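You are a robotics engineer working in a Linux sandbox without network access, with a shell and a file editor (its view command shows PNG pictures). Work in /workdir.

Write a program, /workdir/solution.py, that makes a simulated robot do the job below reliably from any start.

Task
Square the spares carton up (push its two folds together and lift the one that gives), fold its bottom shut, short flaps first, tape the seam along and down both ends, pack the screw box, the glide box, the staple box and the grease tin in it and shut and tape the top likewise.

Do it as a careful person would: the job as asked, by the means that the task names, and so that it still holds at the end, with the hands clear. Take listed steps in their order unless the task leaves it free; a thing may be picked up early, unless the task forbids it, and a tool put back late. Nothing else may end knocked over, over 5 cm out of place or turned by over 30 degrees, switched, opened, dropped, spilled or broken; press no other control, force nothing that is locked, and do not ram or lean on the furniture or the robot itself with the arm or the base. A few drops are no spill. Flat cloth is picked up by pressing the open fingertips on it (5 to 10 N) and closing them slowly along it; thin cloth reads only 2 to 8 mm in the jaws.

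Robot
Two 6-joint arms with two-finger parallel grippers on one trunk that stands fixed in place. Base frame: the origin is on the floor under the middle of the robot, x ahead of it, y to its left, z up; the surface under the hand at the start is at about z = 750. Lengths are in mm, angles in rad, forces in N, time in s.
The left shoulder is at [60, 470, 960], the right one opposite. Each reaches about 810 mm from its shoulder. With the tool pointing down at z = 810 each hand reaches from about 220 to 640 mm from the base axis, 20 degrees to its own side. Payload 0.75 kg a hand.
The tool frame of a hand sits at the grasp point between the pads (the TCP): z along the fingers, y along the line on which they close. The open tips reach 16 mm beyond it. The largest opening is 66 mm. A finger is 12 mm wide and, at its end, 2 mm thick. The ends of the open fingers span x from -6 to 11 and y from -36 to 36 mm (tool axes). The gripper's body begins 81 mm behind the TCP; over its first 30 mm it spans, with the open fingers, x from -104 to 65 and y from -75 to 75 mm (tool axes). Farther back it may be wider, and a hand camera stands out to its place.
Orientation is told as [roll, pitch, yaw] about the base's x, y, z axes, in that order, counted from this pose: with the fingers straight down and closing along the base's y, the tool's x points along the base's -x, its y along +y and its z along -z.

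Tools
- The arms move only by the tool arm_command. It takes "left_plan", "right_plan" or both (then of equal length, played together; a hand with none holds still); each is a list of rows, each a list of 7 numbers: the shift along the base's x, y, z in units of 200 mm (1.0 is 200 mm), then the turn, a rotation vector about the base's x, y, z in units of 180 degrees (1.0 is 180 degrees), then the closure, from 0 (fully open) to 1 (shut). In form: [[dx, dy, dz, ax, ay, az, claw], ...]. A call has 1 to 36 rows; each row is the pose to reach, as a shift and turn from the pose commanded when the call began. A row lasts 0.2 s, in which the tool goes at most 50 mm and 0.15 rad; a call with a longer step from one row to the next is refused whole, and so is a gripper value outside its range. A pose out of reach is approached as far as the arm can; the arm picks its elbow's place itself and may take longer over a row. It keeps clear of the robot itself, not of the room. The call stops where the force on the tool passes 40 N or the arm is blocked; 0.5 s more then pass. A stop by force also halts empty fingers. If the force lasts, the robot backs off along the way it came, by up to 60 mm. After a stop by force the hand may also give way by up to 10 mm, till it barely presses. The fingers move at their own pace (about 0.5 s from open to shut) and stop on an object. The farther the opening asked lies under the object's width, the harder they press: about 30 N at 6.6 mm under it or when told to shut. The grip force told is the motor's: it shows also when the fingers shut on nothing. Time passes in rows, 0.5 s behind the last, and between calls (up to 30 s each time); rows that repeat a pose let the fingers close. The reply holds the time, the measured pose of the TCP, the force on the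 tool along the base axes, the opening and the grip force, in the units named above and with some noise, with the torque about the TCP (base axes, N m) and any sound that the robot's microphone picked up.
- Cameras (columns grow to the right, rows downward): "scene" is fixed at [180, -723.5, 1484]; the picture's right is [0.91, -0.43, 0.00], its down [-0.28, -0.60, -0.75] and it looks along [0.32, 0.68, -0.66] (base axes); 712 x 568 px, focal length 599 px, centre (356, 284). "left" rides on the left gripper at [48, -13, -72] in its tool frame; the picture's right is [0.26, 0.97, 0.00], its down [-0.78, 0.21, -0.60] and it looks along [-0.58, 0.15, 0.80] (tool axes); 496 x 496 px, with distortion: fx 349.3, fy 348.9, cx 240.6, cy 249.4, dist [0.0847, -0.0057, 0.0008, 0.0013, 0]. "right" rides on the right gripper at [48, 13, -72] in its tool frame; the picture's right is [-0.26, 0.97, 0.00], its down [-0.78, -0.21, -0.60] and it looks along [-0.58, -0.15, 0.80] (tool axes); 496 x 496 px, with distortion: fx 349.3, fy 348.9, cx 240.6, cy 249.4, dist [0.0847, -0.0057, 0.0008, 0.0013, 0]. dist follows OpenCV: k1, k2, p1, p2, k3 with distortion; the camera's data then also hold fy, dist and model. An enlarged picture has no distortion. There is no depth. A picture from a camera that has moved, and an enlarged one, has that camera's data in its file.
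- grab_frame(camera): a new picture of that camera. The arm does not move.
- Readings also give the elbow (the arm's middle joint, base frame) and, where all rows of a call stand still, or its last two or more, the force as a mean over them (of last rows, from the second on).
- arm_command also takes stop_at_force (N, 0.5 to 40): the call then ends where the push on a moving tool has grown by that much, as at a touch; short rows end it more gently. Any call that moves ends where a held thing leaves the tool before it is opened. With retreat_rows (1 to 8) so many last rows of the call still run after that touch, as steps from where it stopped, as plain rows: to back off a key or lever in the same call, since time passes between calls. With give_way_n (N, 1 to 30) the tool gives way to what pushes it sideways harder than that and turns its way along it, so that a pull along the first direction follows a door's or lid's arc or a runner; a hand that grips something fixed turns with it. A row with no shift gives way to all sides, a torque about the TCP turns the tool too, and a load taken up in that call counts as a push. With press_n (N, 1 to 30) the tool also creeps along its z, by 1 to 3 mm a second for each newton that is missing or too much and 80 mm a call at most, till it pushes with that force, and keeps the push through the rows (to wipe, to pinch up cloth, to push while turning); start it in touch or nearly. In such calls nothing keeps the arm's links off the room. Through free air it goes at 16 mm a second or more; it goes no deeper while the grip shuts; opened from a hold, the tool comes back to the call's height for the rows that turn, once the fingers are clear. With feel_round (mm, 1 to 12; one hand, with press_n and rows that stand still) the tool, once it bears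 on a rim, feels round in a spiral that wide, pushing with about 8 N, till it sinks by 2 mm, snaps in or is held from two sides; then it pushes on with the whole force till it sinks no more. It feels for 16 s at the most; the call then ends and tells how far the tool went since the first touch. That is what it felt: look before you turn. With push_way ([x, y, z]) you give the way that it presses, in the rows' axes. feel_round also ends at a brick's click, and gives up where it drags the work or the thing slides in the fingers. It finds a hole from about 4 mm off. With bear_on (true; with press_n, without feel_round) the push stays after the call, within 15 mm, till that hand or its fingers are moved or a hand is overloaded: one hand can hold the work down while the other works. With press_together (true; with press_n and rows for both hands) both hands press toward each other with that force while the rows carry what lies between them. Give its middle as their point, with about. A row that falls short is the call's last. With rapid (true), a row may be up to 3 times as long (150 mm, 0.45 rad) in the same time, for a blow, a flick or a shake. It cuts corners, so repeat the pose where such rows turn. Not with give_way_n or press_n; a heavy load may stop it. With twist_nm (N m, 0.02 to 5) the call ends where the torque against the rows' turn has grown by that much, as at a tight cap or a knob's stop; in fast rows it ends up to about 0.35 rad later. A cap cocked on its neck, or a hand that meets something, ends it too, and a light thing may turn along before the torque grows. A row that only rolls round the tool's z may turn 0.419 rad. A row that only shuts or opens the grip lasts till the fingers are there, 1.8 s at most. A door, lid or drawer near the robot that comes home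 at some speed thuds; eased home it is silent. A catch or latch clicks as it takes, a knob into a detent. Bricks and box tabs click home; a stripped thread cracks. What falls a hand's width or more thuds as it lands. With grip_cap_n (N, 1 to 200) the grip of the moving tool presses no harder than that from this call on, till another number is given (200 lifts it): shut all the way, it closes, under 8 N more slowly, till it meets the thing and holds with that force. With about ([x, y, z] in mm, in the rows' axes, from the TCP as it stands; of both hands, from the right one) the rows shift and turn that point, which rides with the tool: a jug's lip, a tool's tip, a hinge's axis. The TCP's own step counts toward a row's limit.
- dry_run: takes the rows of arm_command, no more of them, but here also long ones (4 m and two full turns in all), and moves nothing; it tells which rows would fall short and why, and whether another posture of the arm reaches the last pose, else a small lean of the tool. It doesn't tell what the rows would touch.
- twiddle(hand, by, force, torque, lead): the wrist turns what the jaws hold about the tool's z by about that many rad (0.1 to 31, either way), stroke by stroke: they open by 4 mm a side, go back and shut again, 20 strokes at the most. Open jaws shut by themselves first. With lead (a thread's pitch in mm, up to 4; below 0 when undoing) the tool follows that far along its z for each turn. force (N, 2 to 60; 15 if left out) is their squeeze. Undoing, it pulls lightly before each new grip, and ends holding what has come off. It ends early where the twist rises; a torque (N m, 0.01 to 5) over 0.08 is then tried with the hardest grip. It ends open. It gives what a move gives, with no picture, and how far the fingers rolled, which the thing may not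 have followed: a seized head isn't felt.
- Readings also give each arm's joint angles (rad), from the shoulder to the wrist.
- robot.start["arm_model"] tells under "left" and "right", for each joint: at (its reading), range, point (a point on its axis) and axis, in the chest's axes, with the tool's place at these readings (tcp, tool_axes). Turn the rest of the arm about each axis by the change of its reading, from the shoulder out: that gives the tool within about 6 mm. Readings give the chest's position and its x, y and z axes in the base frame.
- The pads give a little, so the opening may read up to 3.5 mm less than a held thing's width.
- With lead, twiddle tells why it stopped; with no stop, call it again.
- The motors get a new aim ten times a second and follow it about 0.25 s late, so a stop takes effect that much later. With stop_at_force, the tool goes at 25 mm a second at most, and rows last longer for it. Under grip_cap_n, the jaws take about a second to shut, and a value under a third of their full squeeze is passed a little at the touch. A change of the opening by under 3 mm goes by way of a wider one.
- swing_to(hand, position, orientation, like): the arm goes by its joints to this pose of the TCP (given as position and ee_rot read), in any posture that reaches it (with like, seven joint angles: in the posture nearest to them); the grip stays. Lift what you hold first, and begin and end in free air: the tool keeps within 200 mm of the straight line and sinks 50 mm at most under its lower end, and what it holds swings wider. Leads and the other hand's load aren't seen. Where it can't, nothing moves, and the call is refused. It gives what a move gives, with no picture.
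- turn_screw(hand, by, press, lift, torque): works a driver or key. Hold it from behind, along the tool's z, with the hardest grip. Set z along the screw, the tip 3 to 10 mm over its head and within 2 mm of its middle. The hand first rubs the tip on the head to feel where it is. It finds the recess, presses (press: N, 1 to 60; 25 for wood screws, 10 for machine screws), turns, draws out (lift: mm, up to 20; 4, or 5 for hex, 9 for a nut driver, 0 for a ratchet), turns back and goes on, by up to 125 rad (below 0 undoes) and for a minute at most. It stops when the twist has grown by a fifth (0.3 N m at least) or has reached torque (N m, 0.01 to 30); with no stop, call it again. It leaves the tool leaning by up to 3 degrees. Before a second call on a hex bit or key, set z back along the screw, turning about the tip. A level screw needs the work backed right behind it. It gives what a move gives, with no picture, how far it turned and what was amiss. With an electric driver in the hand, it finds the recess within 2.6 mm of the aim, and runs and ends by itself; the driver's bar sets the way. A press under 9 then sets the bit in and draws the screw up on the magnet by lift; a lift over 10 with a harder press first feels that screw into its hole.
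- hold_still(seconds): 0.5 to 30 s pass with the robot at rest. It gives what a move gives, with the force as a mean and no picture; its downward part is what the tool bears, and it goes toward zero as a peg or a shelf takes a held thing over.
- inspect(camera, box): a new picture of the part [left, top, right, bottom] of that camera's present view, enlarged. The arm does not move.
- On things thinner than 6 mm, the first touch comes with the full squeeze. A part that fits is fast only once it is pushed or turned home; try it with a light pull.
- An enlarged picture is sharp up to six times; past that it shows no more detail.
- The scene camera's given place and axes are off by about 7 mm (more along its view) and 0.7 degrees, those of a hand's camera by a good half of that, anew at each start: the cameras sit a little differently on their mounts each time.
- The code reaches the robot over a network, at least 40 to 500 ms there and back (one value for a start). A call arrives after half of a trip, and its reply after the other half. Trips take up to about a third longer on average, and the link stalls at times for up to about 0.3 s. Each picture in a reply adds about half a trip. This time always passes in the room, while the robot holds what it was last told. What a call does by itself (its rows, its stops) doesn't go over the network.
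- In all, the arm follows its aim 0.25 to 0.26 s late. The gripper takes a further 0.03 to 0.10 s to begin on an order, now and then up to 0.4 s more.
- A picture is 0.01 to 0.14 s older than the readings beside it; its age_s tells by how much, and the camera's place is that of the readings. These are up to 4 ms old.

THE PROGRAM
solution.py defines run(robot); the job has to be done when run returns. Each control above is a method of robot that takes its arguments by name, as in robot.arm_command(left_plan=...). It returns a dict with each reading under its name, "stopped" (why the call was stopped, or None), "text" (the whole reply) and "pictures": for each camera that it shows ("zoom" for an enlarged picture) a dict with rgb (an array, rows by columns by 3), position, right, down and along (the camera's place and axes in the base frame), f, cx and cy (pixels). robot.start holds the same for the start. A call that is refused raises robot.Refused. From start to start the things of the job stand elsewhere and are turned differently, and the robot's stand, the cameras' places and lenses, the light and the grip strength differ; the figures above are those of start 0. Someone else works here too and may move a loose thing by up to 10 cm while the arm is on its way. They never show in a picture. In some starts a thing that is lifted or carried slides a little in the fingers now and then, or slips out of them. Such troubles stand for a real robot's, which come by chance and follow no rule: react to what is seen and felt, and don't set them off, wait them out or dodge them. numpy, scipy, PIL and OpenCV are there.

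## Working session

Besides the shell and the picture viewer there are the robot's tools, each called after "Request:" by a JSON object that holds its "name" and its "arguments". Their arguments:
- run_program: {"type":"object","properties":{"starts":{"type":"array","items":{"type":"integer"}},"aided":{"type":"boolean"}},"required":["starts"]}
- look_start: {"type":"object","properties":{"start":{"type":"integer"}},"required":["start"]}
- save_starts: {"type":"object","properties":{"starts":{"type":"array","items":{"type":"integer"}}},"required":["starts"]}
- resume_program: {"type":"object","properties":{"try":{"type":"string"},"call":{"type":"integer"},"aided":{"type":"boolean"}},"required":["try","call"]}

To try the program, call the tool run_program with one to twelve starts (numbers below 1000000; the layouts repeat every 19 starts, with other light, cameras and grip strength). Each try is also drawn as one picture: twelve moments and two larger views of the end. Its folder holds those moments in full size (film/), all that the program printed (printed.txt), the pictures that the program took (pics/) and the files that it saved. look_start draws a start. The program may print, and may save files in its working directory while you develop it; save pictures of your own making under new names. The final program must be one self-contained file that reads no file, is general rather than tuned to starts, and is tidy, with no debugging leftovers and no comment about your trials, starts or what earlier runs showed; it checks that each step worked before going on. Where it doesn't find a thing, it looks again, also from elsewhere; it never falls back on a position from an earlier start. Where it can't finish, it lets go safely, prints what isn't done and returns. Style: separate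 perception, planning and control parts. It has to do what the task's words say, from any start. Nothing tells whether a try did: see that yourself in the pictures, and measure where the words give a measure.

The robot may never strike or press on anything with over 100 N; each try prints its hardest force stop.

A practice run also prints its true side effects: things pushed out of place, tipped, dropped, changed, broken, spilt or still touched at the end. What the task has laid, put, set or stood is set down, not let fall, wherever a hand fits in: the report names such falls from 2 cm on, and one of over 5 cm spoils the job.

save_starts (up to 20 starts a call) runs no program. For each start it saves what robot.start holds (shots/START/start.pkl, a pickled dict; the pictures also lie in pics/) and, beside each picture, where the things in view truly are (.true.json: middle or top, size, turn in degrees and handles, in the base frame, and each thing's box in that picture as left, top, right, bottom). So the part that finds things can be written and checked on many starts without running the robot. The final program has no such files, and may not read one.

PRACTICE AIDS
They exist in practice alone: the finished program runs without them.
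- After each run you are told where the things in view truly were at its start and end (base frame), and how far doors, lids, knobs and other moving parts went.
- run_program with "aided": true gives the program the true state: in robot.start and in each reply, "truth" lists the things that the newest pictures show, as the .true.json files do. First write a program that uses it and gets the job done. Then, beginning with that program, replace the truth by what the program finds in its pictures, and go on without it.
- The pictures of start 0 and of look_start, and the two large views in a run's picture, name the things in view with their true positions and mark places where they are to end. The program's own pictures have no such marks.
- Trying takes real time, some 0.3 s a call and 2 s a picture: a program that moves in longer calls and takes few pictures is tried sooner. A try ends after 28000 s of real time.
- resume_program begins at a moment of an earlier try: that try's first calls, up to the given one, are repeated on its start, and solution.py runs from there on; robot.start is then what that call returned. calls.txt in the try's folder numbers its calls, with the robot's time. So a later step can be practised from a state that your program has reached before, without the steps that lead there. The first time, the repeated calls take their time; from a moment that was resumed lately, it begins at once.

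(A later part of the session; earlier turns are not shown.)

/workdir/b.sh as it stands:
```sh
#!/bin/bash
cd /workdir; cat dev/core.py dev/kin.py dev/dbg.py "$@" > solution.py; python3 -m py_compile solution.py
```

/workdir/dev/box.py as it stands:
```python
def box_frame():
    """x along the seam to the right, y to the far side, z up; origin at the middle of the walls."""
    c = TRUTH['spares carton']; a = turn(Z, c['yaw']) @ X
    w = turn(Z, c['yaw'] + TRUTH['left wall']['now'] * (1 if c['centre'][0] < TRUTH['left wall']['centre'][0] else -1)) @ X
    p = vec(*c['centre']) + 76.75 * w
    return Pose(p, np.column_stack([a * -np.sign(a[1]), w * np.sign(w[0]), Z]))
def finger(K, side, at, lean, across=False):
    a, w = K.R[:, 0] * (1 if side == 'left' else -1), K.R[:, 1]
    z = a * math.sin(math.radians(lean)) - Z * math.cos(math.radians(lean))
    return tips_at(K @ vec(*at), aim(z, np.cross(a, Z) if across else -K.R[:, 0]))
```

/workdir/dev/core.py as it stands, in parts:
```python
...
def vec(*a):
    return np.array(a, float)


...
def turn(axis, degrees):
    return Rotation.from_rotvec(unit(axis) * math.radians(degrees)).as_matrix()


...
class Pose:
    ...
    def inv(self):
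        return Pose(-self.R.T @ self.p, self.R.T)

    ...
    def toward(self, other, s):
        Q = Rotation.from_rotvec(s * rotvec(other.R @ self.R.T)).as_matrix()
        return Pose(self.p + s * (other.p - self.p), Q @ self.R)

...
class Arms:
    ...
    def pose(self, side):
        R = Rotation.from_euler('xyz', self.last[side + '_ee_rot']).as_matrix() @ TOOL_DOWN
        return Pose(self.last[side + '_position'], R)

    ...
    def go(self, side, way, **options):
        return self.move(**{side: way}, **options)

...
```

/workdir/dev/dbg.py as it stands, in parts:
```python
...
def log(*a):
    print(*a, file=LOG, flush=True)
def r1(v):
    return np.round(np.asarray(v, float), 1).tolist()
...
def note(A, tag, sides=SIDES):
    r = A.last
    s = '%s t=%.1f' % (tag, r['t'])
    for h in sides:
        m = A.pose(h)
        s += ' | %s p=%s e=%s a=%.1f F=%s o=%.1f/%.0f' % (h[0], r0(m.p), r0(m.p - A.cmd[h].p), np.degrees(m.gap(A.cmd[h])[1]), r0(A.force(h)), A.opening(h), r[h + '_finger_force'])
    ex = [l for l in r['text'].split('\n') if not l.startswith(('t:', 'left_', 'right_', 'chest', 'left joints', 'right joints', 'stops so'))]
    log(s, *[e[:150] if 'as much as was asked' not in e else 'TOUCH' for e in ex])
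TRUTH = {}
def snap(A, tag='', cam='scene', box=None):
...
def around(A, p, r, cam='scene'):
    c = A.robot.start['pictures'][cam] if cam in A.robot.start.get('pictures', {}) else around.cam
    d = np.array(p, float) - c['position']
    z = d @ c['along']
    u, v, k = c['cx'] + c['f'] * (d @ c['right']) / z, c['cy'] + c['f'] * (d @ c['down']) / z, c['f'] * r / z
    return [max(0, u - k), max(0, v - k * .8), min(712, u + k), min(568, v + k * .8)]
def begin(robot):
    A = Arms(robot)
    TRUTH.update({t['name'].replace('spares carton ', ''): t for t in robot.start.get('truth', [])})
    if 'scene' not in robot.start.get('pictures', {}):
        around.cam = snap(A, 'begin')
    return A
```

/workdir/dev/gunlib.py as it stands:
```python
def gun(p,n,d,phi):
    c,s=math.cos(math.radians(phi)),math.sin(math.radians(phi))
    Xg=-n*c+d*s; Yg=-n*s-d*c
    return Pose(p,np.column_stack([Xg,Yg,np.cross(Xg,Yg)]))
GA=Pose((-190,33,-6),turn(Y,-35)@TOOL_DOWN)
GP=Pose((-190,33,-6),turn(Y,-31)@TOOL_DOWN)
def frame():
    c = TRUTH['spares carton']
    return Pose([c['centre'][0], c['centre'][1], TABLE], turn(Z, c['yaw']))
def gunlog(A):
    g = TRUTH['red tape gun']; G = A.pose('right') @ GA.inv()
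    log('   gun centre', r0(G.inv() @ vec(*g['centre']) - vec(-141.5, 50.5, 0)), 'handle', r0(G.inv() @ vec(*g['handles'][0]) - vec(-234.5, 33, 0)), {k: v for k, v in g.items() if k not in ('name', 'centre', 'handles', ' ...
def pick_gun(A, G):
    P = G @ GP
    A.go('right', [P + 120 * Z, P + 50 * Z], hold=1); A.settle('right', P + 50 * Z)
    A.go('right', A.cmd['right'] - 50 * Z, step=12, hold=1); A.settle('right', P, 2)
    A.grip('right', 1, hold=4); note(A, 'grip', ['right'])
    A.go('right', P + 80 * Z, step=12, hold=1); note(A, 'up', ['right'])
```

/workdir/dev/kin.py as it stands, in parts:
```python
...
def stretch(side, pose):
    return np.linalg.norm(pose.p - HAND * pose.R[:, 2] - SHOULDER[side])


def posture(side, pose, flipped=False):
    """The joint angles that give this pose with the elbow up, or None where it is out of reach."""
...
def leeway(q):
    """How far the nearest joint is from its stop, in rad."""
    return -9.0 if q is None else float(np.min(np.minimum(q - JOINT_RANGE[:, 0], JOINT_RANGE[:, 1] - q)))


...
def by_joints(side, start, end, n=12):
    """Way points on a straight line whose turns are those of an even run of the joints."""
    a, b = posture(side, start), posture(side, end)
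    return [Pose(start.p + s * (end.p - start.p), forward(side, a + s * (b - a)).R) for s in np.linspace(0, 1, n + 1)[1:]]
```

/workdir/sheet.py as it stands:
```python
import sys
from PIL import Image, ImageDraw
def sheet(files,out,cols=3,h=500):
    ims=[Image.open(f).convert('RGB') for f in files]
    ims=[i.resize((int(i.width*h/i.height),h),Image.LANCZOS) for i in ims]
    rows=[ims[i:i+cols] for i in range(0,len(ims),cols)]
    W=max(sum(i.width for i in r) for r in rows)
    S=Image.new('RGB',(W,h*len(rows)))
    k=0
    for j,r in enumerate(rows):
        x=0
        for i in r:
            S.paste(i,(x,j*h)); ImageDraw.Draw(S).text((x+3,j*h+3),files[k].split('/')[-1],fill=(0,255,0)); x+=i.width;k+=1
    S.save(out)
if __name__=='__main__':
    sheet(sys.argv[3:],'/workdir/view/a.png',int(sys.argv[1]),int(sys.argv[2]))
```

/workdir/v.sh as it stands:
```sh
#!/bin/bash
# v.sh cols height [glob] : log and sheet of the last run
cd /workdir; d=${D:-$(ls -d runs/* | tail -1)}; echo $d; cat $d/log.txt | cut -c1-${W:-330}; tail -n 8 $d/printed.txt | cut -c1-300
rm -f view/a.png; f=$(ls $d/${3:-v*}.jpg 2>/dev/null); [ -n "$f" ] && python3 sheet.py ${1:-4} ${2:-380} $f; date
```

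View /workdir/view/a.png

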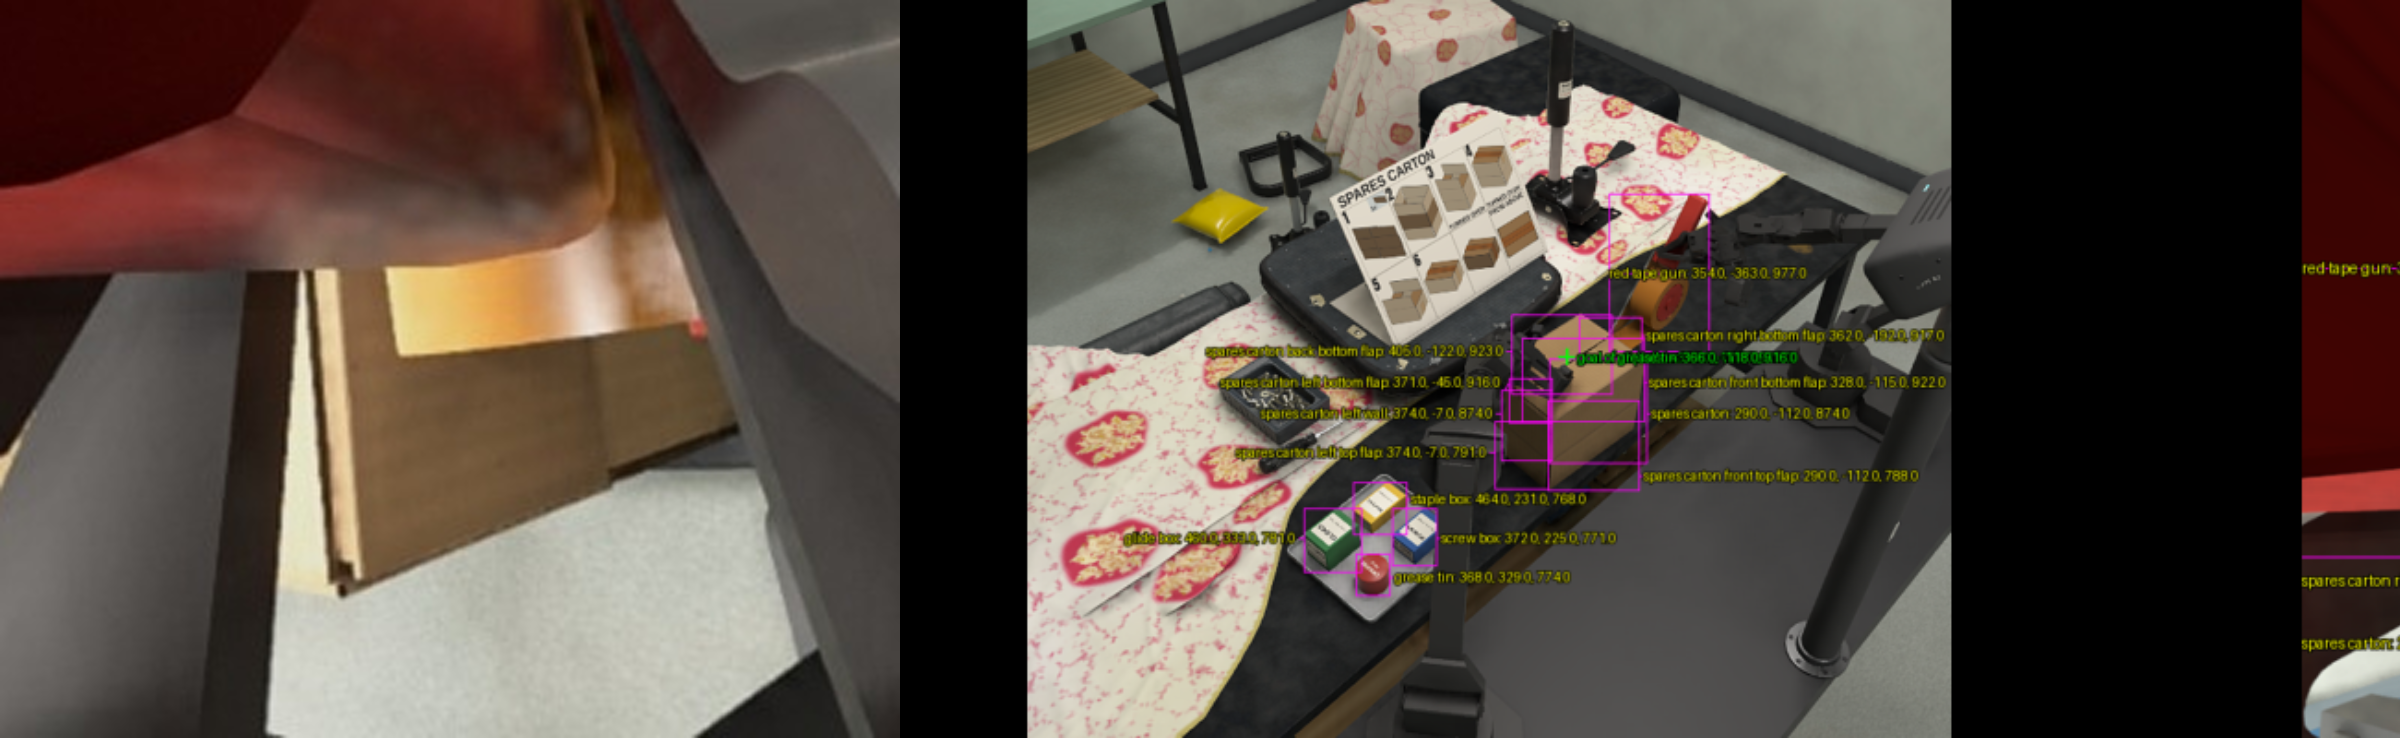

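```bash
cd /workdir && sed -n 96,112p runs/034_start16/calls.txt; cat > dev/e14.py <<'E'
def run(robot):
    A = begin(robot); A.claw = {'left': 0, 'right': 1}
    K = box_frame(); u = K.R[:, 0]
    box = around(A, K.p + vec(0, -130, 20), 130)
    for k in range(3):
        A.go('right', A.cmd['right'] + vec(8, -25, 5), step=8, hold=1); note(A, 'back', ['right']); snap(A, 'back', box=box); snap(A, 'R', 'right'); gunlog(A)
E
./b.sh dev/gunlib.py dev/box.py dev/e14.py
```

```text
96 263.0 s grab_frame
97 265.0 s arm_command
98 271.6 s arm_command
99 274.3 s arm_command
100 277.1 s arm_command
101 278.8 s arm_command
102 280.2 s arm_command
103 281.6 s arm_command
104 282.0 s inspect
105 284.2 s arm_command
106 284.6 s inspect
107 286.7 s arm_command
108 287.1 s inspect
109 289.3 s arm_command
110 289.8 s inspect
111 291.4 s arm_command
112 291.8 s inspect
```

Request:
{"name": "resume_program", "arguments": {"try": "034_start16", "call": 110, "aided": true}}

```text
start 16: the program ran to its end; ended at 301 s after 10 calls; force stops 0; side effects: carton back bottom is still touched; carton front bottom is still touched; tape gun is still touched; picture: runs/036_start16/film.png
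truly, at the start (base frame, mm): spares carton middle [421.0, -57.0, 752.0], turned -90.0 degrees; screw box middle [372.0, 225.0, 771.0], turned 2.0 degrees; spares carton inside top [379.0, -57.0, 828.0], turned -90.0 degrees; glide box middle [460.0, 333.0, 781.0], turned 2.0 degrees; staple box middle [464.0, 231.0, 768.0], turned 2.0 degrees; grease tin middle [368.0, 329.0, 774.0], turned 2.0 degrees; spares carton front bottom flap middle [335.0, -57.0, 752.0], turned to 0.0 degrees (shut 90.0, open 0.0); spares carton left bottom flap middle [338.0, -22.0, 758.0], turned to 0.0 degrees (shut 90.0, open 0.0); spares carton back bottom flap middle [335.0, -207.0, 761.0], turned to 0.0 degrees (shut 90.0, open 0.0); spares carton left wall middle [421.0, -22.0, 758.0], turned to 2.0 degrees (shut 90.0, open 0.0); spares carton back wall middle [421.0, -207.0, 761.0], turned to 178.0 degrees (shut 90.0, open 0.0); spares carton front top flap middle [507.0, -57.0, 752.0], turned to 0.0 degrees (shut 90.0, open 0.0); spares carton left top flap middle [503.0, -22.0, 758.0], turned to 0.0 degrees (shut 90.0, open 0.0); spares carton back top flap middle [508.0, -207.0, 761.0], turned to 0.0 degrees (shut 90.0, open 0.0); picking tray middle [416.0, 279.0, 757.0], turned 2.0 degrees; screw middle [636.0, 24.0, 821.0], turned -90.0 degrees
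truly, at the end (base frame, mm): spares carton middle [290.0, -112.0, 874.0], turned -94.0 degrees; screw box middle [372.0, 225.0, 771.0], turned 2.0 degrees; spares carton inside top [366.0, -118.0, 916.0], turned -94.0 degrees; glide box middle [460.0, 333.0, 781.0], turned 2.0 degrees; staple box middle [464.0, 231.0, 768.0], turned 2.0 degrees; grease tin middle [368.0, 329.0, 774.0], turned 2.0 degrees; spares carton left bottom flap middle [371.0, -45.0, 916.0], turned to 92.9 degrees (shut 90.0, open 0.0); spares carton front bottom flap middle [328.0, -115.0, 922.0], turned to 90.5 degrees (shut 90.0, open 0.0); spares carton back bottom flap middle [405.0, -123.0, 923.0], turned to 88.2 degrees (shut 90.0, open 0.0); red tape gun middle [376.0, -429.0, 993.0], turned 89.0 degrees; spares carton left wall middle [374.0, -7.0, 874.0], turned to 89.1 degrees (shut 90.0, open 0.0); spares carton back wall middle [443.0, -125.0, 874.0], turned to 90.9 degrees (shut 90.0, open 0.0); spares carton right bottom flap middle [362.0, -192.0, 917.0], turned to 92.1 degrees (shut 90.0, open 0.0); spares carton right wall middle [358.0, -230.0, 874.0], turned to 89.1 degrees (shut 90.0, open 0.0); spares carton left top flap middle [374.0, -7.0, 792.0], turned to -0.0 degrees (shut 90.0, open 0.0); spares carton front top flap middle [290.0, -112.0, 788.0], turned to 0.7 degrees (shut 90.0, open 0.0)
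truly, parts that move: spares carton front bottom flap turns from 90 (shut) to 0 (open) degrees: 0 at the start, 0 to 90.5 on the way, 90.5 at the end; spares carton left bottom flap turns from 90 (shut) to 0 (open) degrees: 0 at the start, 0 to 92.9 on the way, 92.9 at the end; spares carton back bottom flap turns from 90 (shut) to 0 (open) degrees: 0 at the start, 0 to 88.2 on the way, 88.2 at the end; spares carton left wall turns from 90 (shut) to 0 (open) degrees: 2 at the start, 2 to 89.1 on the way, 89.1 at the end; spares carton back wall turns from 90 (shut) to 0 (open) degrees: 178 at the start, 90.9 to 178 on the way, 90.9 at the end; spares carton front top flap turns from 90 (shut) to 0 (open) degrees: 0 at the start, 0 to 0.7 on the way, 0.7 at the end; spares carton left top flap turns from 90 (shut) to 0 (open) degrees: 0 at the start, 0 to 0 on the way, -0 at the end; spares carton back top flap turns from 90 (shut) to 0 (open) degrees: 0 at the start, 0 to 0 on the way, 0 at the end
```

```bash
cd /workdir && W=200 ./v.sh 4 380
```

```text
runs/036_start16
  snap 1 begin bbf=88.2 bw=90.9 fbf=90.5 ftf=0.7 lbf=92.9 ltf=-0 lw=89.1 rbf=92.1 rw=89.1 | ton 290,-112,874 y-94 t90 | gun 353,-364,970 y89 t89
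back t=292.4 | r p=361,-396,1025 e=-2,6,5 a=3.2 F=-7,3,-6 o=22.0/33
  snap 2 back bbf=88.2 bw=90.9 fbf=90.5 ftf=0.7 lbf=92.9 ltf=-0 lw=89.1 rbf=92.1 rw=89.1 | ton 290,-112,874 y-94 t90 | gun 359,-380,982 y89 t89
  snap 3 R bbf=88.2 bw=90.9 fbf=90.5 ftf=0.7 lbf=92.9 ltf=-0 lw=89.1 rbf=92.1 rw=89.1 | ton 290,-112,874 y-94 t90 | gun 359,-380,982 y89 t89
   gun centre -4,-4,-6 handle -4,-5,-3 {'yaw': 89.0, 'tilt': 89} M [-0.3, -0.2, -0.2]
back t=295.8 | r p=368,-420,1030 e=-2,7,4 a=3.3 F=-6,3,-6 o=22.0/33
  snap 4 back bbf=88.2 bw=90.9 fbf=90.5 ftf=0.7 lbf=92.9 ltf=-0 lw=89.1 rbf=92.1 rw=89.1 | ton 290,-112,874 y-94 t90 | gun 367,-403,987 y89 t89
  snap 5 R bbf=88.2 bw=90.9 fbf=90.5 ftf=0.7 lbf=92.9 ltf=-0 lw=89.1 rbf=92.1 rw=89.1 | ton 290,-112,874 y-94 t90 | gun 367,-403,987 y89 t89
   gun centre -4,-5,-7 handle -4,-6,-3 {'yaw': 89.0, 'tilt': 89} M [-0.4, -0.1, -0.2]
back t=299.1 | r p=376,-446,1035 e=-3,6,4 a=3.4 F=-6,4,-6 o=22.0/33
  snap 6 back bbf=88.2 bw=90.9 fbf=90.5 ftf=0.7 lbf=92.9 ltf=-0 lw=89.1 rbf=92.1 rw=89.1 | ton 290,-112,874 y-94 t90 | gun 375,-429,992 y89 t89
  snap 7 R bbf=88.2 bw=90.9 fbf=90.5 ftf=0.7 lbf=92.9 ltf=-0 lw=89.1 rbf=92.1 rw=89.1 | ton 290,-112,874 y-94 t90 | gun 375,-429,992 y89 t89
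   gun centre -4,-5,-7 handle -4,-6,-3 {'yaw': 89.0, 'tilt': 89} M [-0.4, 0.0, -0.2]
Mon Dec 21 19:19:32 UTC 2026
```

View /workdir/view/a.png

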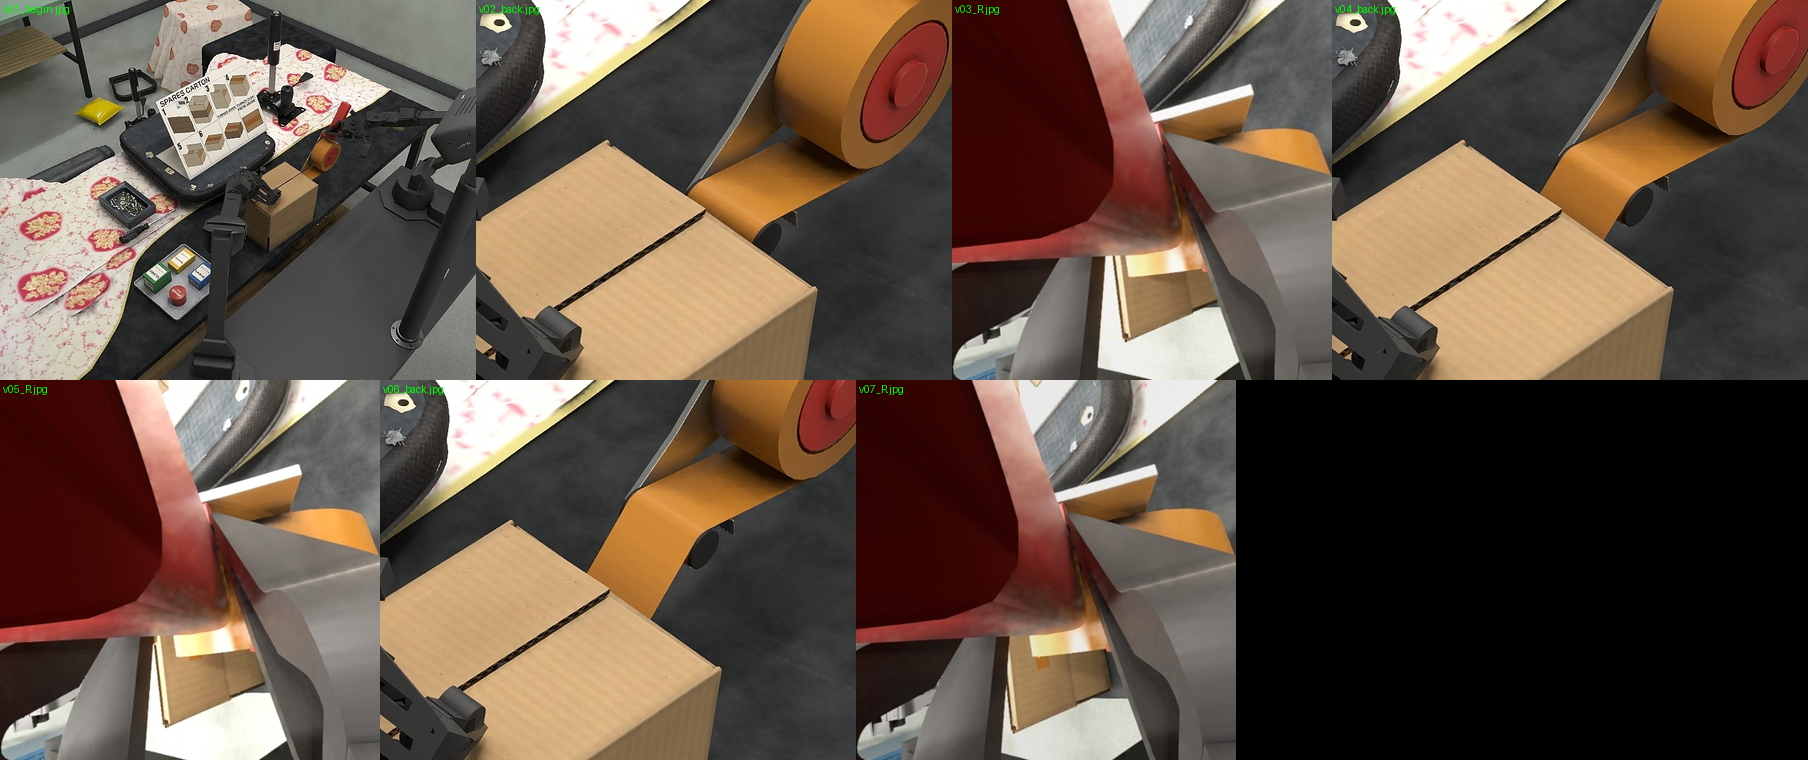

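```bash
cd /workdir
cat > dev/e14.py <<'E'
def run(robot):
    A = begin(robot); A.claw = {'left': 0, 'right': 1}
    A.cmd['left'] = A.cmd['left'] - 28 * Z
    K = box_frame(); u = K.R[:, 0]
    box = around(A, K.p + vec(0, 0, 50), 210)
    H = Pose((5, 2, 5)) @ GA
    def W(a, z, lean):
        return gun(K @ vec(a, 0, z), Z, -u, lean) @ H
    def rol(): return r1(K.inv() @ (A.pose('right') @ H.inv()).p)
    def go(*ws, step=10):
        A.go('right', [W(*w) + vec(-8, 0, 0) for w in ws], step=step, hold=1); note(A, 'go', ['right']); log(rol()); snap(A, 'go', box=box); gunlog(A)
    go((190, 80, 34), (140, 85, 28))
    go((100, 80, 25), (85, 70, 25))
    go((70, 55, 22), (50, 55, 20))
    A.go('left', [A.pose('left') + vec(0, 20, 40), A.pose('left') + vec(-40, 300, 100)])
    go((0, 55, 20))
    go((-95, 55, 20))
    go((-165, 60, 20))
    go((-165, 40, 20))
    go((-160, 15, 20))
    go((-160, -5, 22))
    go((-200, 40, 20), (-150, 140, 20))
    log(*[(k, v) for k, v in TRUTH.items() if 'tape' in k or 'strip' in k])
    log(list(TRUTH))
E
./b.sh dev/gunlib.py dev/box.py dev/e14.py; tail -1 runs/036_start16/calls.txt
```

```text
120 300.2 s grab_frame
```

Request:
{"name": "resume_program", "arguments": {"try": "036_start16", "call": 120, "aided": true}}

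```text
start 16: the program ran to its end; ended at 325 s after 22 calls; force stops 0; side effects: tape gun is still touched; picture: runs/037_start16/film.png
truly, at the start (base frame, mm): spares carton middle [421.0, -57.0, 752.0], turned -90.0 degrees; screw box middle [372.0, 225.0, 771.0], turned 2.0 degrees; spares carton inside top [379.0, -57.0, 828.0], turned -90.0 degrees; glide box middle [460.0, 333.0, 781.0], turned 2.0 degrees; staple box middle [464.0, 231.0, 768.0], turned 2.0 degrees; grease tin middle [368.0, 329.0, 774.0], turned 2.0 degrees; spares carton front bottom flap middle [335.0, -57.0, 752.0], turned to 0.0 degrees (shut 90.0, open 0.0); spares carton left bottom flap middle [338.0, -22.0, 758.0], turned to 0.0 degrees (shut 90.0, open 0.0); spares carton back bottom flap middle [335.0, -207.0, 761.0], turned to 0.0 degrees (shut 90.0, open 0.0); spares carton left wall middle [421.0, -22.0, 758.0], turned to 2.0 degrees (shut 90.0, open 0.0); spares carton back wall middle [421.0, -207.0, 761.0], turned to 178.0 degrees (shut 90.0, open 0.0); spares carton front top flap middle [507.0, -57.0, 752.0], turned to 0.0 degrees (shut 90.0, open 0.0); spares carton left top flap middle [503.0, -22.0, 758.0], turned to 0.0 degrees (shut 90.0, open 0.0); spares carton back top flap middle [508.0, -207.0, 761.0], turned to 0.0 degrees (shut 90.0, open 0.0); picking tray middle [416.0, 279.0, 757.0], turned 2.0 degrees; screw middle [636.0, 24.0, 821.0], turned -90.0 degrees
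truly, at the end (base frame, mm): spares carton middle [289.0, -107.0, 874.0], turned -92.0 degrees; spares carton inside top [365.0, -110.0, 916.0], turned -92.0 degrees; glide box middle [460.0, 333.0, 781.0], turned 2.0 degrees; staple box middle [464.0, 231.0, 768.0], turned 2.0 degrees; grease tin middle [368.0, 329.0, 774.0], turned 2.0 degrees; red tape gun middle [346.0, -406.0, 1044.0], turned 81.0 degrees; spares carton left wall middle [370.0, 1.0, 874.0], turned to 89.6 degrees (shut 90.0, open 0.0); spares carton right bottom flap middle [363.0, -184.0, 917.0], turned to 91.8 degrees (shut 90.0, open 0.0); spares carton right wall middle [361.0, -222.0, 874.0], turned to 89.6 degrees (shut 90.0, open 0.0); spares carton left bottom flap middle [368.0, -37.0, 916.0], turned to 92.8 degrees (shut 90.0, open 0.0); picking tray middle [416.0, 279.0, 757.0], turned 2.0 degrees; spares carton left top flap middle [370.0, 1.0, 792.0], turned to -0.0 degrees (shut 90.0, open 0.0); spares carton front bottom flap middle [319.0, -108.0, 945.0], turned to 53.2 degrees (shut 90.0, open 0.0); spares carton back bottom flap middle [413.0, -113.0, 946.0], turned to 51.1 degrees (shut 90.0, open 0.0); spares carton right top flap middle [361.0, -222.0, 792.0], turned to -0.0 degrees (shut 90.0, open 0.0); spares carton back wall middle [442.0, -114.0, 874.0], turned to 90.4 degrees (shut 90.0, open 0.0)
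truly, parts that move: spares carton front bottom flap turns from 90 (shut) to 0 (open) degrees: 0 at the start, 0 to 90.5 on the way, 53.2 at the end; spares carton left bottom flap turns from 90 (shut) to 0 (open) degrees: 0 at the start, 0 to 92.9 on the way, 92.8 at the end; spares carton back bottom flap turns from 90 (shut) to 0 (open) degrees: 0 at the start, 0 to 88.2 on the way, 51.1 at the end; spares carton left wall turns from 90 (shut) to 0 (open) degrees: 2 at the start, 2 to 89.6 on the way, 89.6 at the end; spares carton back wall turns from 90 (shut) to 0 (open) degrees: 178 at the start, 90.4 to 178 on the way, 90.4 at the end; spares carton front top flap turns from 90 (shut) to 0 (open) degrees: 0 at the start, 0 to 0.7 on the way, 0.7 at the end; spares carton left top flap turns from 90 (shut) to 0 (open) degrees: 0 at the start, 0 to 0 on the way, -0 at the end; spares carton back top flap turns from 90 (shut) to 0 (open) degrees: 0 at the start, 0 to 0 on the way, 0 at the end
```

```bash
cd /workdir && W=200 ./v.sh 4 380
```

```text
runs/037_start16
  snap 1 begin bbf=88.2 bw=90.9 fbf=90.5 ftf=0.7 lbf=92.9 ltf=-0 lw=89.1 rbf=92.1 rw=89.1 | ton 290,-112,874 y-94 t90 | gun 376,-429,993 y89 t89
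go t=304.2 | r p=341,-428,1085 e=0,0,0 a=0.0 F=1,-1,-9 o=21.9/33 right hand out of reach, approached as far as the arm can: row 9 (row 9: joint 6 at its end (1 is at the shoulder); short by 7.0 mm and
[181.0, -5.0, 74.9]
  snap 2 go bbf=88.2 bw=90.9 fbf=90.5 ftf=0.7 lbf=92.9 ltf=-0 lw=89.1 rbf=92.1 rw=89.1 | ton 290,-112,874 y-94 t90 | gun 341,-418,1038 y84 t91
   gun centre -3,0,-6 handle -3,-3,-3 {'yaw': 84.0, 'tilt': 91} M [0.1, 0.2, 0.1]
go t=306.1 | r p=341,-427,1086 e=0,0,0 a=0.0 F=-1,-2,-8 o=21.9/33 right hand out of reach, approached as far as the arm can: row 1 (row 1: joint 6 at its end (1 is at the shoulder); short by 9.0 mm an
[180.4, -3.8, 75.6]
  snap 3 go bbf=88.2 bw=90.9 fbf=90.5 ftf=0.7 lbf=92.9 ltf=-0 lw=89.1 rbf=92.1 rw=89.1 | ton 290,-112,874 y-94 t90 | gun 341,-417,1039 y83 t91
   gun centre -3,-1,-5 handle -3,-2,-3 {'yaw': 83.0, 'tilt': 91} M [0.0, 0.2, 0.2]
go t=307.9 | r p=341,-426,1088 e=0,0,0 a=0.0 F=1,1,-8 o=21.9/33 right hand out of reach, approached as far as the arm can: row 1 (row 1: joint 6 at its end (1 is at the shoulder); short by 8.0 mm and 
[179.3, -4.3, 77.2]
  snap 4 go bbf=88.2 bw=90.9 fbf=90.5 ftf=0.7 lbf=92.9 ltf=-0 lw=89.1 rbf=92.1 rw=89.1 | ton 290,-112,874 y-94 t90 | gun 342,-416,1040 y83 t91
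   gun centre -3,0,-6 handle -3,-2,-3 {'yaw': 83.0, 'tilt': 91} M [-0.1, 0.0, 0.1]
go t=313.1 | r p=343,-426,1091 e=0,0,0 a=0.0 F=0,-1,-1 o=21.9/33 right hand out of reach, approached as far as the arm can: row 1 (row 1: joint 6 at its end (1 is at the shoulder); short by 8.0 mm and
[179.3, -1.2, 80.0]
  snap 5 go bbf=51.1 fbf=53.2 lbf=92.8 ltf=-0 lw=89.6 rbf=91.8 rtf=-0 rw=89.6 | ton 289,-107,874 y-92 t90 | gun 344,-416,1044 y82 t92
   gun centre -3,0,-6 handle -2,-2,-3 {'yaw': 82.0, 'tilt': 92} M [-0.2, 0.2, 0.2]
go t=315.0 | r p=343,-423,1092 e=0,0,0 a=0.0 F=2,-2,-1 o=21.9/33 right hand out of reach, approached as far as the arm can: row 1 (row 1: joint 6 at its end (1 is at the shoulder); short by 9.0 mm and
[176.1, -0.8, 80.9]
  snap 6 go bbf=51.1 fbf=53.2 lbf=92.8 ltf=-0 lw=89.6 rbf=91.8 rtf=-0 rw=89.6 | ton 289,-107,874 y-92 t90 | gun 344,-413,1044 y82 t92
   gun centre -3,0,-6 handle -3,-2,-2 {'yaw': 82.0, 'tilt': 92} M [0.0, 0.2, 0.2]
go t=316.9 | r p=343,-422,1093 e=0,0,0 a=0.0 F=0,2,-2 o=21.9/33 right hand out of reach, approached as far as the arm can: row 1 (row 1: joint 6 at its end (1 is at the shoulder); short by 8.0 mm and 
[175.1, -1.1, 81.4]
  snap 7 go bbf=51.1 fbf=53.2 lbf=92.8 ltf=-0 lw=89.6 rbf=91.8 rtf=-0 rw=89.6 | ton 289,-107,874 y-92 t90 | gun 345,-411,1045 y81 t93
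   gun centre -3,-1,-6 handle -3,-3,-3 {'yaw': 81.0, 'tilt': 93} M [-0.2, -0.2, -0.1]
go t=318.8 | r p=343,-421,1092 e=0,0,0 a=0.0 F=-3,-2,-3 o=21.9/33 right hand out of reach, approached as far as the arm can: row 1 (row 1: joint 6 at its end (1 is at the shoulder); short by 9.0 mm an
[174.5, -0.9, 81.1]
  snap 8 go bbf=51.1 fbf=53.2 lbf=92.8 ltf=-0 lw=89.6 rbf=91.8 rtf=-0 rw=89.6 | ton 289,-107,874 y-92 t90 | gun 345,-411,1044 y81 t93
   gun centre -2,0,-6 handle -2,-3,-2 {'yaw': 81.0, 'tilt': 93} M [0.1, 0.2, 0.1]
go t=320.6 | r p=344,-419,1092 e=0,0,0 a=0.0 F=-2,-2,-2 o=21.9/33 right hand out of reach, approached as far as the arm can: row 1 (row 1: joint 6 at its end (1 is at the shoulder); short by 9.0 mm an
[172.0, -1.1, 81.5]
  snap 9 go bbf=51.1 fbf=53.2 lbf=92.8 ltf=-0 lw=89.6 rbf=91.8 rtf=-0 rw=89.6 | ton 289,-107,874 y-92 t90 | gun 345,-409,1044 y81 t93
   gun centre -2,0,-6 handle -2,-2,-3 {'yaw': 81.0, 'tilt': 93} M [0.1, 0.2, 0.2]
go t=322.5 | r p=344,-418,1092 e=0,0,0 a=0.0 F=-2,-2,0 o=21.9/33 right hand out of reach, approached as far as the arm can: row 1 (row 1: joint 6 at its end (1 is at the shoulder); short by 8.0 mm and
[171.4, -1.5, 80.7]
  snap 10 go bbf=51.1 fbf=53.2 lbf=92.8 ltf=-0 lw=89.6 rbf=91.8 rtf=-0 rw=89.6 | ton 289,-107,874 y-92 t90 | gun 345,-408,1043 y82 t93
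   gun centre -2,0,-6 handle -2,-2,-3 {'yaw': 82.0, 'tilt': 93} M [0.0, 0.2, 0.1]
go t=324.4 | r p=344,-416,1092 e=0,0,0 a=0.0 F=0,-2,0 o=21.9/34 right hand out of reach, approached as far as the arm can: row 1 (row 1: joint 6 at its end (1 is at the shoulder); short by 8.0 mm and 
[170.0, -1.1, 80.8]
  snap 11 go bbf=51.1 fbf=53.2 lbf=92.8 ltf=-0 lw=89.6 rbf=91.8 rtf=-0 rw=89.6 | ton 289,-107,874 y-92 t90 | gun 346,-406,1044 y81 t93
   gun centre -2,0,-6 handle -3,-2,-3 {'yaw': 81.0, 'tilt': 93} M [-0.0, 0.2, 0.1]
('red tape gun', {'name': 'red tape gun', 'centre': [346.0, -406.0, 1044.0], 'size': [307.0, 125.0, 58.0], 'yaw': 81.0, 'tilt': 93, 'foot_top_z': [879.0, 1209.0], 'handles': [[339.0, -440.0, 1133.0]]}
['spares carton', 'screw box', 'inside', 'glide box', 'staple box', 'grease tin', 'left bottom flap', 'front bottom flap', 'back bottom flap', 'red tape gun', 'left wall', 'back wall', 'right bottom f
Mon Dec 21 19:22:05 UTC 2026
```

View /workdir/view/a.png

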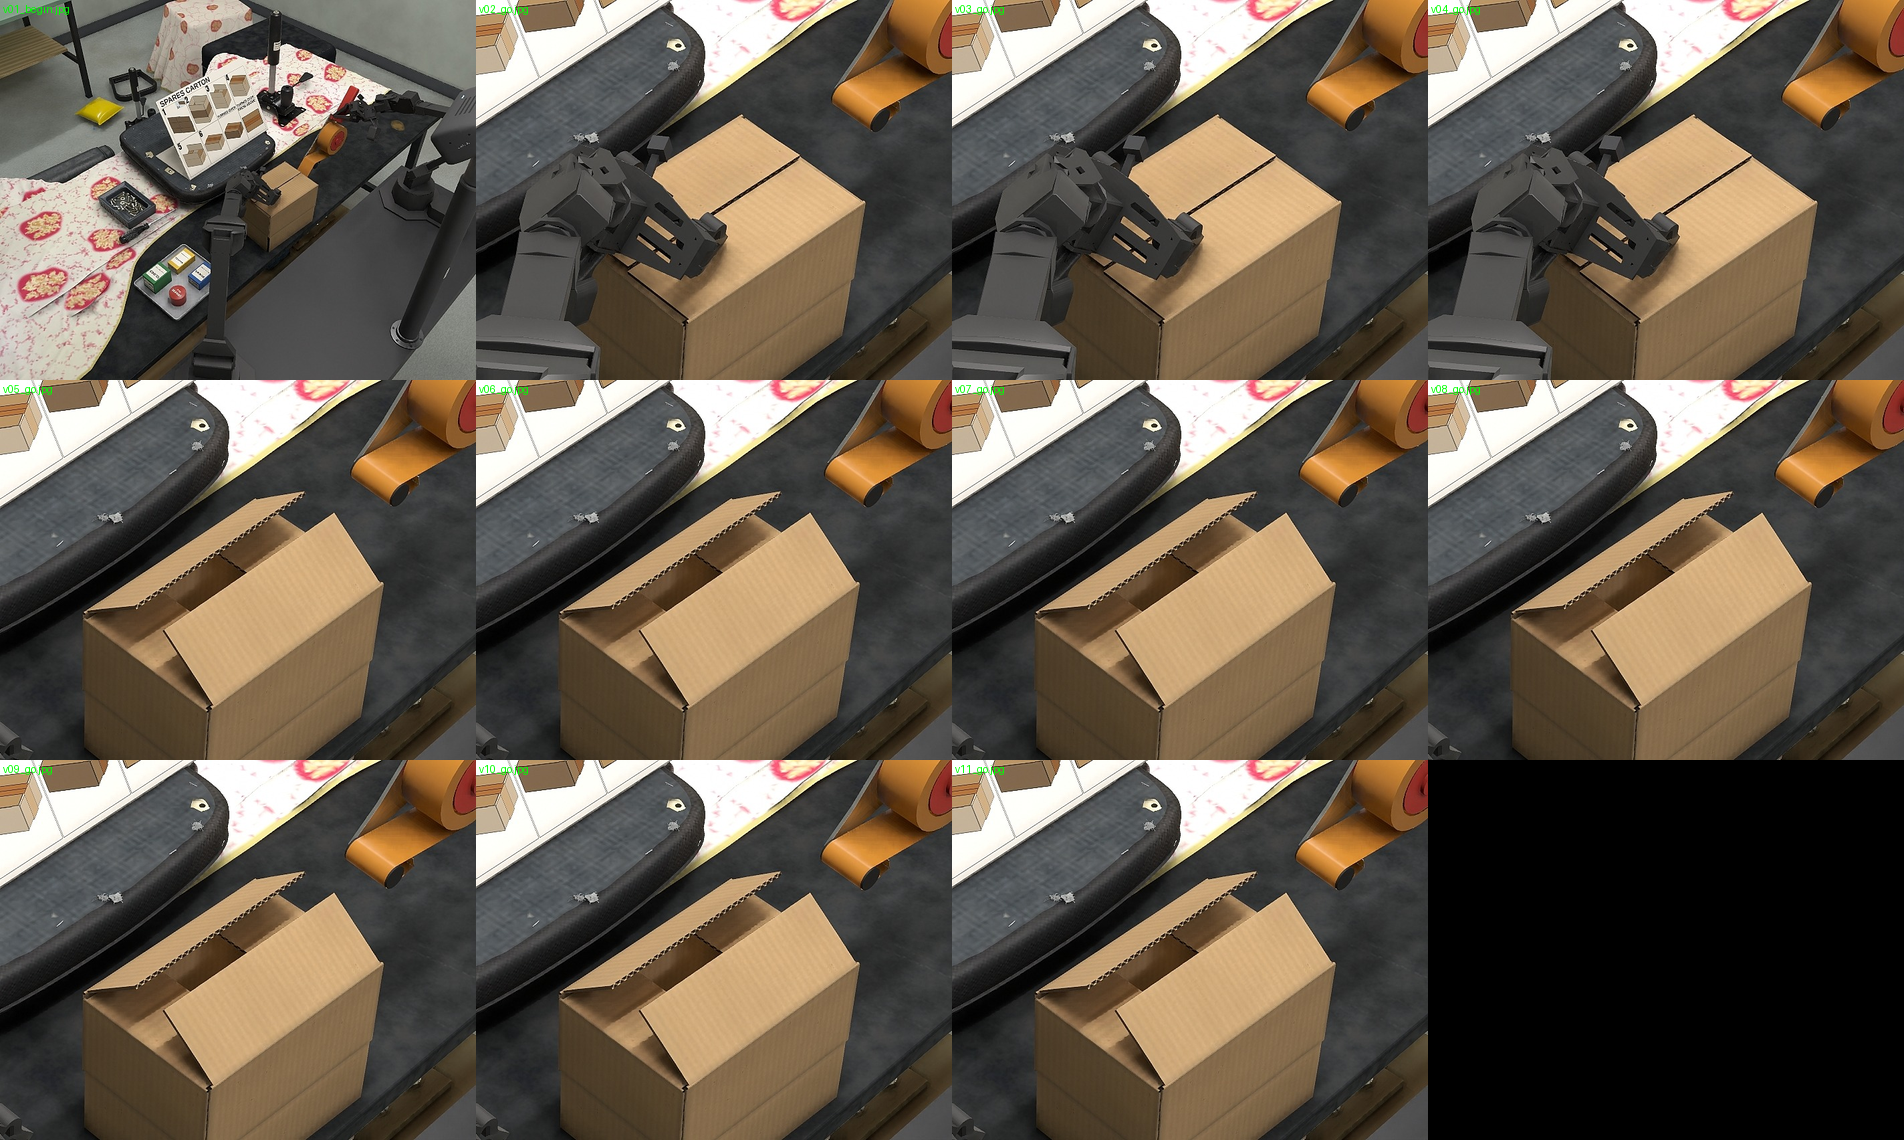

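```bash
cd /workdir
cat >> off.py <<'E'
exec(open('/workdir/dev/gunlib.py').read())
def trace(side, ways, show=True, n=8):
    q0=None; worst=9; fast=0
    for i,(a,b) in enumerate(zip(ways[:1]+ways[:-1],ways)):
        for s in np.linspace(0,1,n+1)[1:]:
            P=a.toward(b,s); q=posture(side,P)
            if q is None:
                if show: print(i,'out of reach',round(stretch(side,P)))
                worst=-9; q0=None; break
            if q0 is not None:
                q[[4,6]]=q0[[4,6]]+(q[[4,6]]-q0[[4,6]]+np.pi)%(2*np.pi)-np.pi
                fast=max(fast,np.abs(q-q0).max())
            q0=q; worst=min(worst,leeway(q))
        else:
            if show: print(i,P.p.round(),round(stretch(side,P)),q)
    return worst,fast
E
cat > /tmp/k.py <<'E'
import sys; sys.path.insert(0,'/workdir')
from off import *
K=Pose((365.5,-119.7,874),turn(Z,-94)); u=K.R[:,0]
H = Pose((5, 2, 5)) @ GA
W=lambda a,z,l: gun(K@vec(a,0,z),Z,-u,l)@H
print(trace('right',[W(*w) for w in ((160,90,25),(150,0,25),(112,0,28),(112,50,28),(95,62,25),(50,55,20),(-95,55,20),(-165,60,20),(-160,0,20))]))
E
python3 /tmp/k.py
```

```text
0 [ 348. -389. 1117.] 291 [ 0.35 -0.79  0.    2.34 -0.2   0.58 -2.38]
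1 [ 348. -379. 1027.] 217 [ 0.42 -0.71  0.    2.61 -0.64  0.29 -1.9 ]
2 [ 350. -349. 1021.] 218 [ 0.57 -0.64  0.    2.6  -1.05  0.32 -1.37]
3 [ 350. -349. 1071.] 258 [ 0.57 -0.7   0.    2.46 -0.66  0.46 -1.79]
4 [ 352. -324. 1089.] 286 [ 0.71 -0.64  0.    2.35 -0.79  0.61 -1.66]
5 [ 356. -266. 1091.] 324 [ 0.94 -0.44  0.    2.21 -0.96  0.8  -1.46]
6 [ 366. -121. 1091.] 424 [ 1.16 -0.01  0.    1.79 -1.02  0.98 -1.29]
7 [ 371.  -51. 1096.] 483 [ 1.22  0.21  0.    1.49 -0.99  1.07 -1.34]
8 [ 371.  -56. 1036.] 452 [ 1.21  0.24  0.    1.66 -1.09  0.96 -1.14]
(0.4934206802306016, np.float64(0.11265580069695513))
```

```bash
cd /workdir && cat > dev/e14.py <<'E'
def run(robot):
    A = begin(robot); A.claw = {'left': 0, 'right': 1}
    A.cmd['left'] = A.cmd['left'] - 28 * Z
    K = box_frame(); u = K.R[:, 0]
    box = around(A, K.p + vec(0, 0, 50), 210)
    H = Pose((7, 0, 5)) @ GA
    def W(a, z, lean, w=0):
        return gun(K @ vec(a, w, z), Z, -u, lean) @ H
    def rol(): return r1(K.inv() @ (A.pose('right') @ H.inv()).p)
    def go(*ws, step=10, pic=True):
        ok = A.go('right', [W(*w) for w in ws], step=step, hold=1); note(A, 'go', ['right']); log(rol())
        if pic: snap(A, 'go', box=box); gunlog(A)
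        assert ok
    A.go('right', A.cmd['right'] + 160 * Z)
    A.go('right', by_joints('right', A.cmd['right'], W(170, 90, 26)), hold=1)
    go((150, -5, 26, -5), step=20, pic=False)
    for a in (120, 112, 104): go((a, -5, 26, 0), step=5, pic=False)
    go((104, 30, 26, 0), step=6)
    go((112, 58, 26, 0), (108, 72, 26, -5), step=6)
    go((85, 70, 25, -5), (70, 55, 22, -5), (50, 55, 20, -5))
    A.go('left', [A.pose('left') + vec(0, 20, 40), A.pose('left') + vec(-40, 300, 100)])
    go((0, 55, 20, -5))
    go((-95, 55, 20, -5))
    go((-165, 60, 20, -5))
    go((-165, 40, 20, -5))
    go((-160, 15, 20, -5))
    go((-160, -5, 22, -5))
    go((-200, 40, 20), (-150, 140, 20))
    log(list(TRUTH)[8:])
E
./b.sh dev/gunlib.py dev/box.py dev/e14.py
```

```text
(no output)
```

Request:
{"name": "resume_program", "arguments": {"try": "033_start16", "call": 96, "aided": true}}

```text
start 16: the program ran to its end; ended at 316 s after 27 calls; force stops 0; side effects: tape gun is still touched; picture: runs/038_start16/film.png
truly, at the start (base frame, mm): spares carton middle [421.0, -57.0, 752.0], turned -90.0 degrees; screw box middle [372.0, 225.0, 771.0], turned 2.0 degrees; spares carton inside top [379.0, -57.0, 828.0], turned -90.0 degrees; glide box middle [460.0, 333.0, 781.0], turned 2.0 degrees; staple box middle [464.0, 231.0, 768.0], turned 2.0 degrees; grease tin middle [368.0, 329.0, 774.0], turned 2.0 degrees; spares carton front bottom flap middle [335.0, -57.0, 752.0], turned to 0.0 degrees (shut 90.0, open 0.0); spares carton left bottom flap middle [338.0, -22.0, 758.0], turned to 0.0 degrees (shut 90.0, open 0.0); spares carton back bottom flap middle [335.0, -207.0, 761.0], turned to 0.0 degrees (shut 90.0, open 0.0); spares carton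 left wall middle [421.0, -22.0, 758.0], turned to 2.0 degrees (shut 90.0, open 0.0); spares carton back wall middle [421.0, -207.0, 761.0], turned to 178.0 degrees (shut 90.0, open 0.0); spares carton front top flap middle [507.0, -57.0, 752.0], turned to 0.0 degrees (shut 90.0, open 0.0); spares carton left top flap middle [503.0, -22.0, 758.0], turned to 0.0 degrees (shut 90.0, open 0.0); spares carton back top flap middle [508.0, -207.0, 761.0], turned to 0.0 degrees (shut 90.0, open 0.0); picking tray middle [416.0, 279.0, 757.0], turned 2.0 degrees; screw middle [636.0, 24.0, 821.0], turned -90.0 degrees
truly, at the end (base frame, mm): spares carton middle [289.0, -113.0, 874.0], turned -94.0 degrees; screw box middle [372.0, 225.0, 771.0], turned 2.0 degrees; spares carton inside top [366.0, -118.0, 916.0], turned -94.0 degrees; glide box middle [460.0, 333.0, 781.0], turned 2.0 degrees; staple box middle [464.0, 231.0, 768.0], turned 2.0 degrees; grease tin middle [368.0, 329.0, 774.0], turned 2.0 degrees; red tape gun middle [378.0, -69.0, 1118.0], turned 102.0 degrees; spares carton left bottom flap middle [371.0, -45.0, 916.0], turned to 92.9 degrees (shut 90.0, open 0.0); spares carton back bottom flap middle [404.0, -123.0, 922.0], turned to 90.4 degrees (shut 90.0, open 0.0); spares carton front bottom flap middle [327.0, -115.0, 922.0], turned to 89.6 degrees (shut 90.0, open 0.0); spares carton right bottom flap middle [361.0, -193.0, 917.0], turned to 92.1 degrees (shut 90.0, open 0.0); spares carton left wall middle [374.0, -7.0, 874.0], turned to 89.1 degrees (shut 90.0, open 0.0); spares carton back wall middle [443.0, -125.0, 874.0], turned to 90.9 degrees (shut 90.0, open 0.0); picking tray middle [416.0, 279.0, 757.0], turned 2.0 degrees; spares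 carton right wall middle [358.0, -231.0, 874.0], turned to 89.1 degrees (shut 90.0, open 0.0); spares carton left top flap middle [374.0, -7.0, 792.0], turned to -0.0 degrees (shut 90.0, open 0.0)
truly, parts that move: spares carton front bottom flap turns from 90 (shut) to 0 (open) degrees: 0 at the start, 0 to 90.5 on the way, 89.6 at the end; spares carton left bottom flap turns from 90 (shut) to 0 (open) degrees: 0 at the start, 0 to 92.9 on the way, 92.9 at the end; spares carton back bottom flap turns from 90 (shut) to 0 (open) degrees: 0 at the start, 0 to 90.4 on the way, 90.4 at the end; spares carton left wall turns from 90 (shut) to 0 (open) degrees: 2 at the start, 2 to 89.2 on the way, 89.1 at the end; spares carton back wall turns from 90 (shut) to 0 (open) degrees: 178 at the start, 90.8 to 178 on the way, 90.9 at the end; spares carton front top flap turns from 90 (shut) to 0 (open) degrees: 0 at the start, 0 to 0.8 on the way, 0.7 at the end; spares carton left top flap turns from 90 (shut) to 0 (open) degrees: 0 at the start, 0 to 0 on the way, -0 at the end; spares carton back top flap turns from 90 (shut) to 0 (open) degrees: 0 at the start, 0 to 0 on the way, 0 at the end
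```

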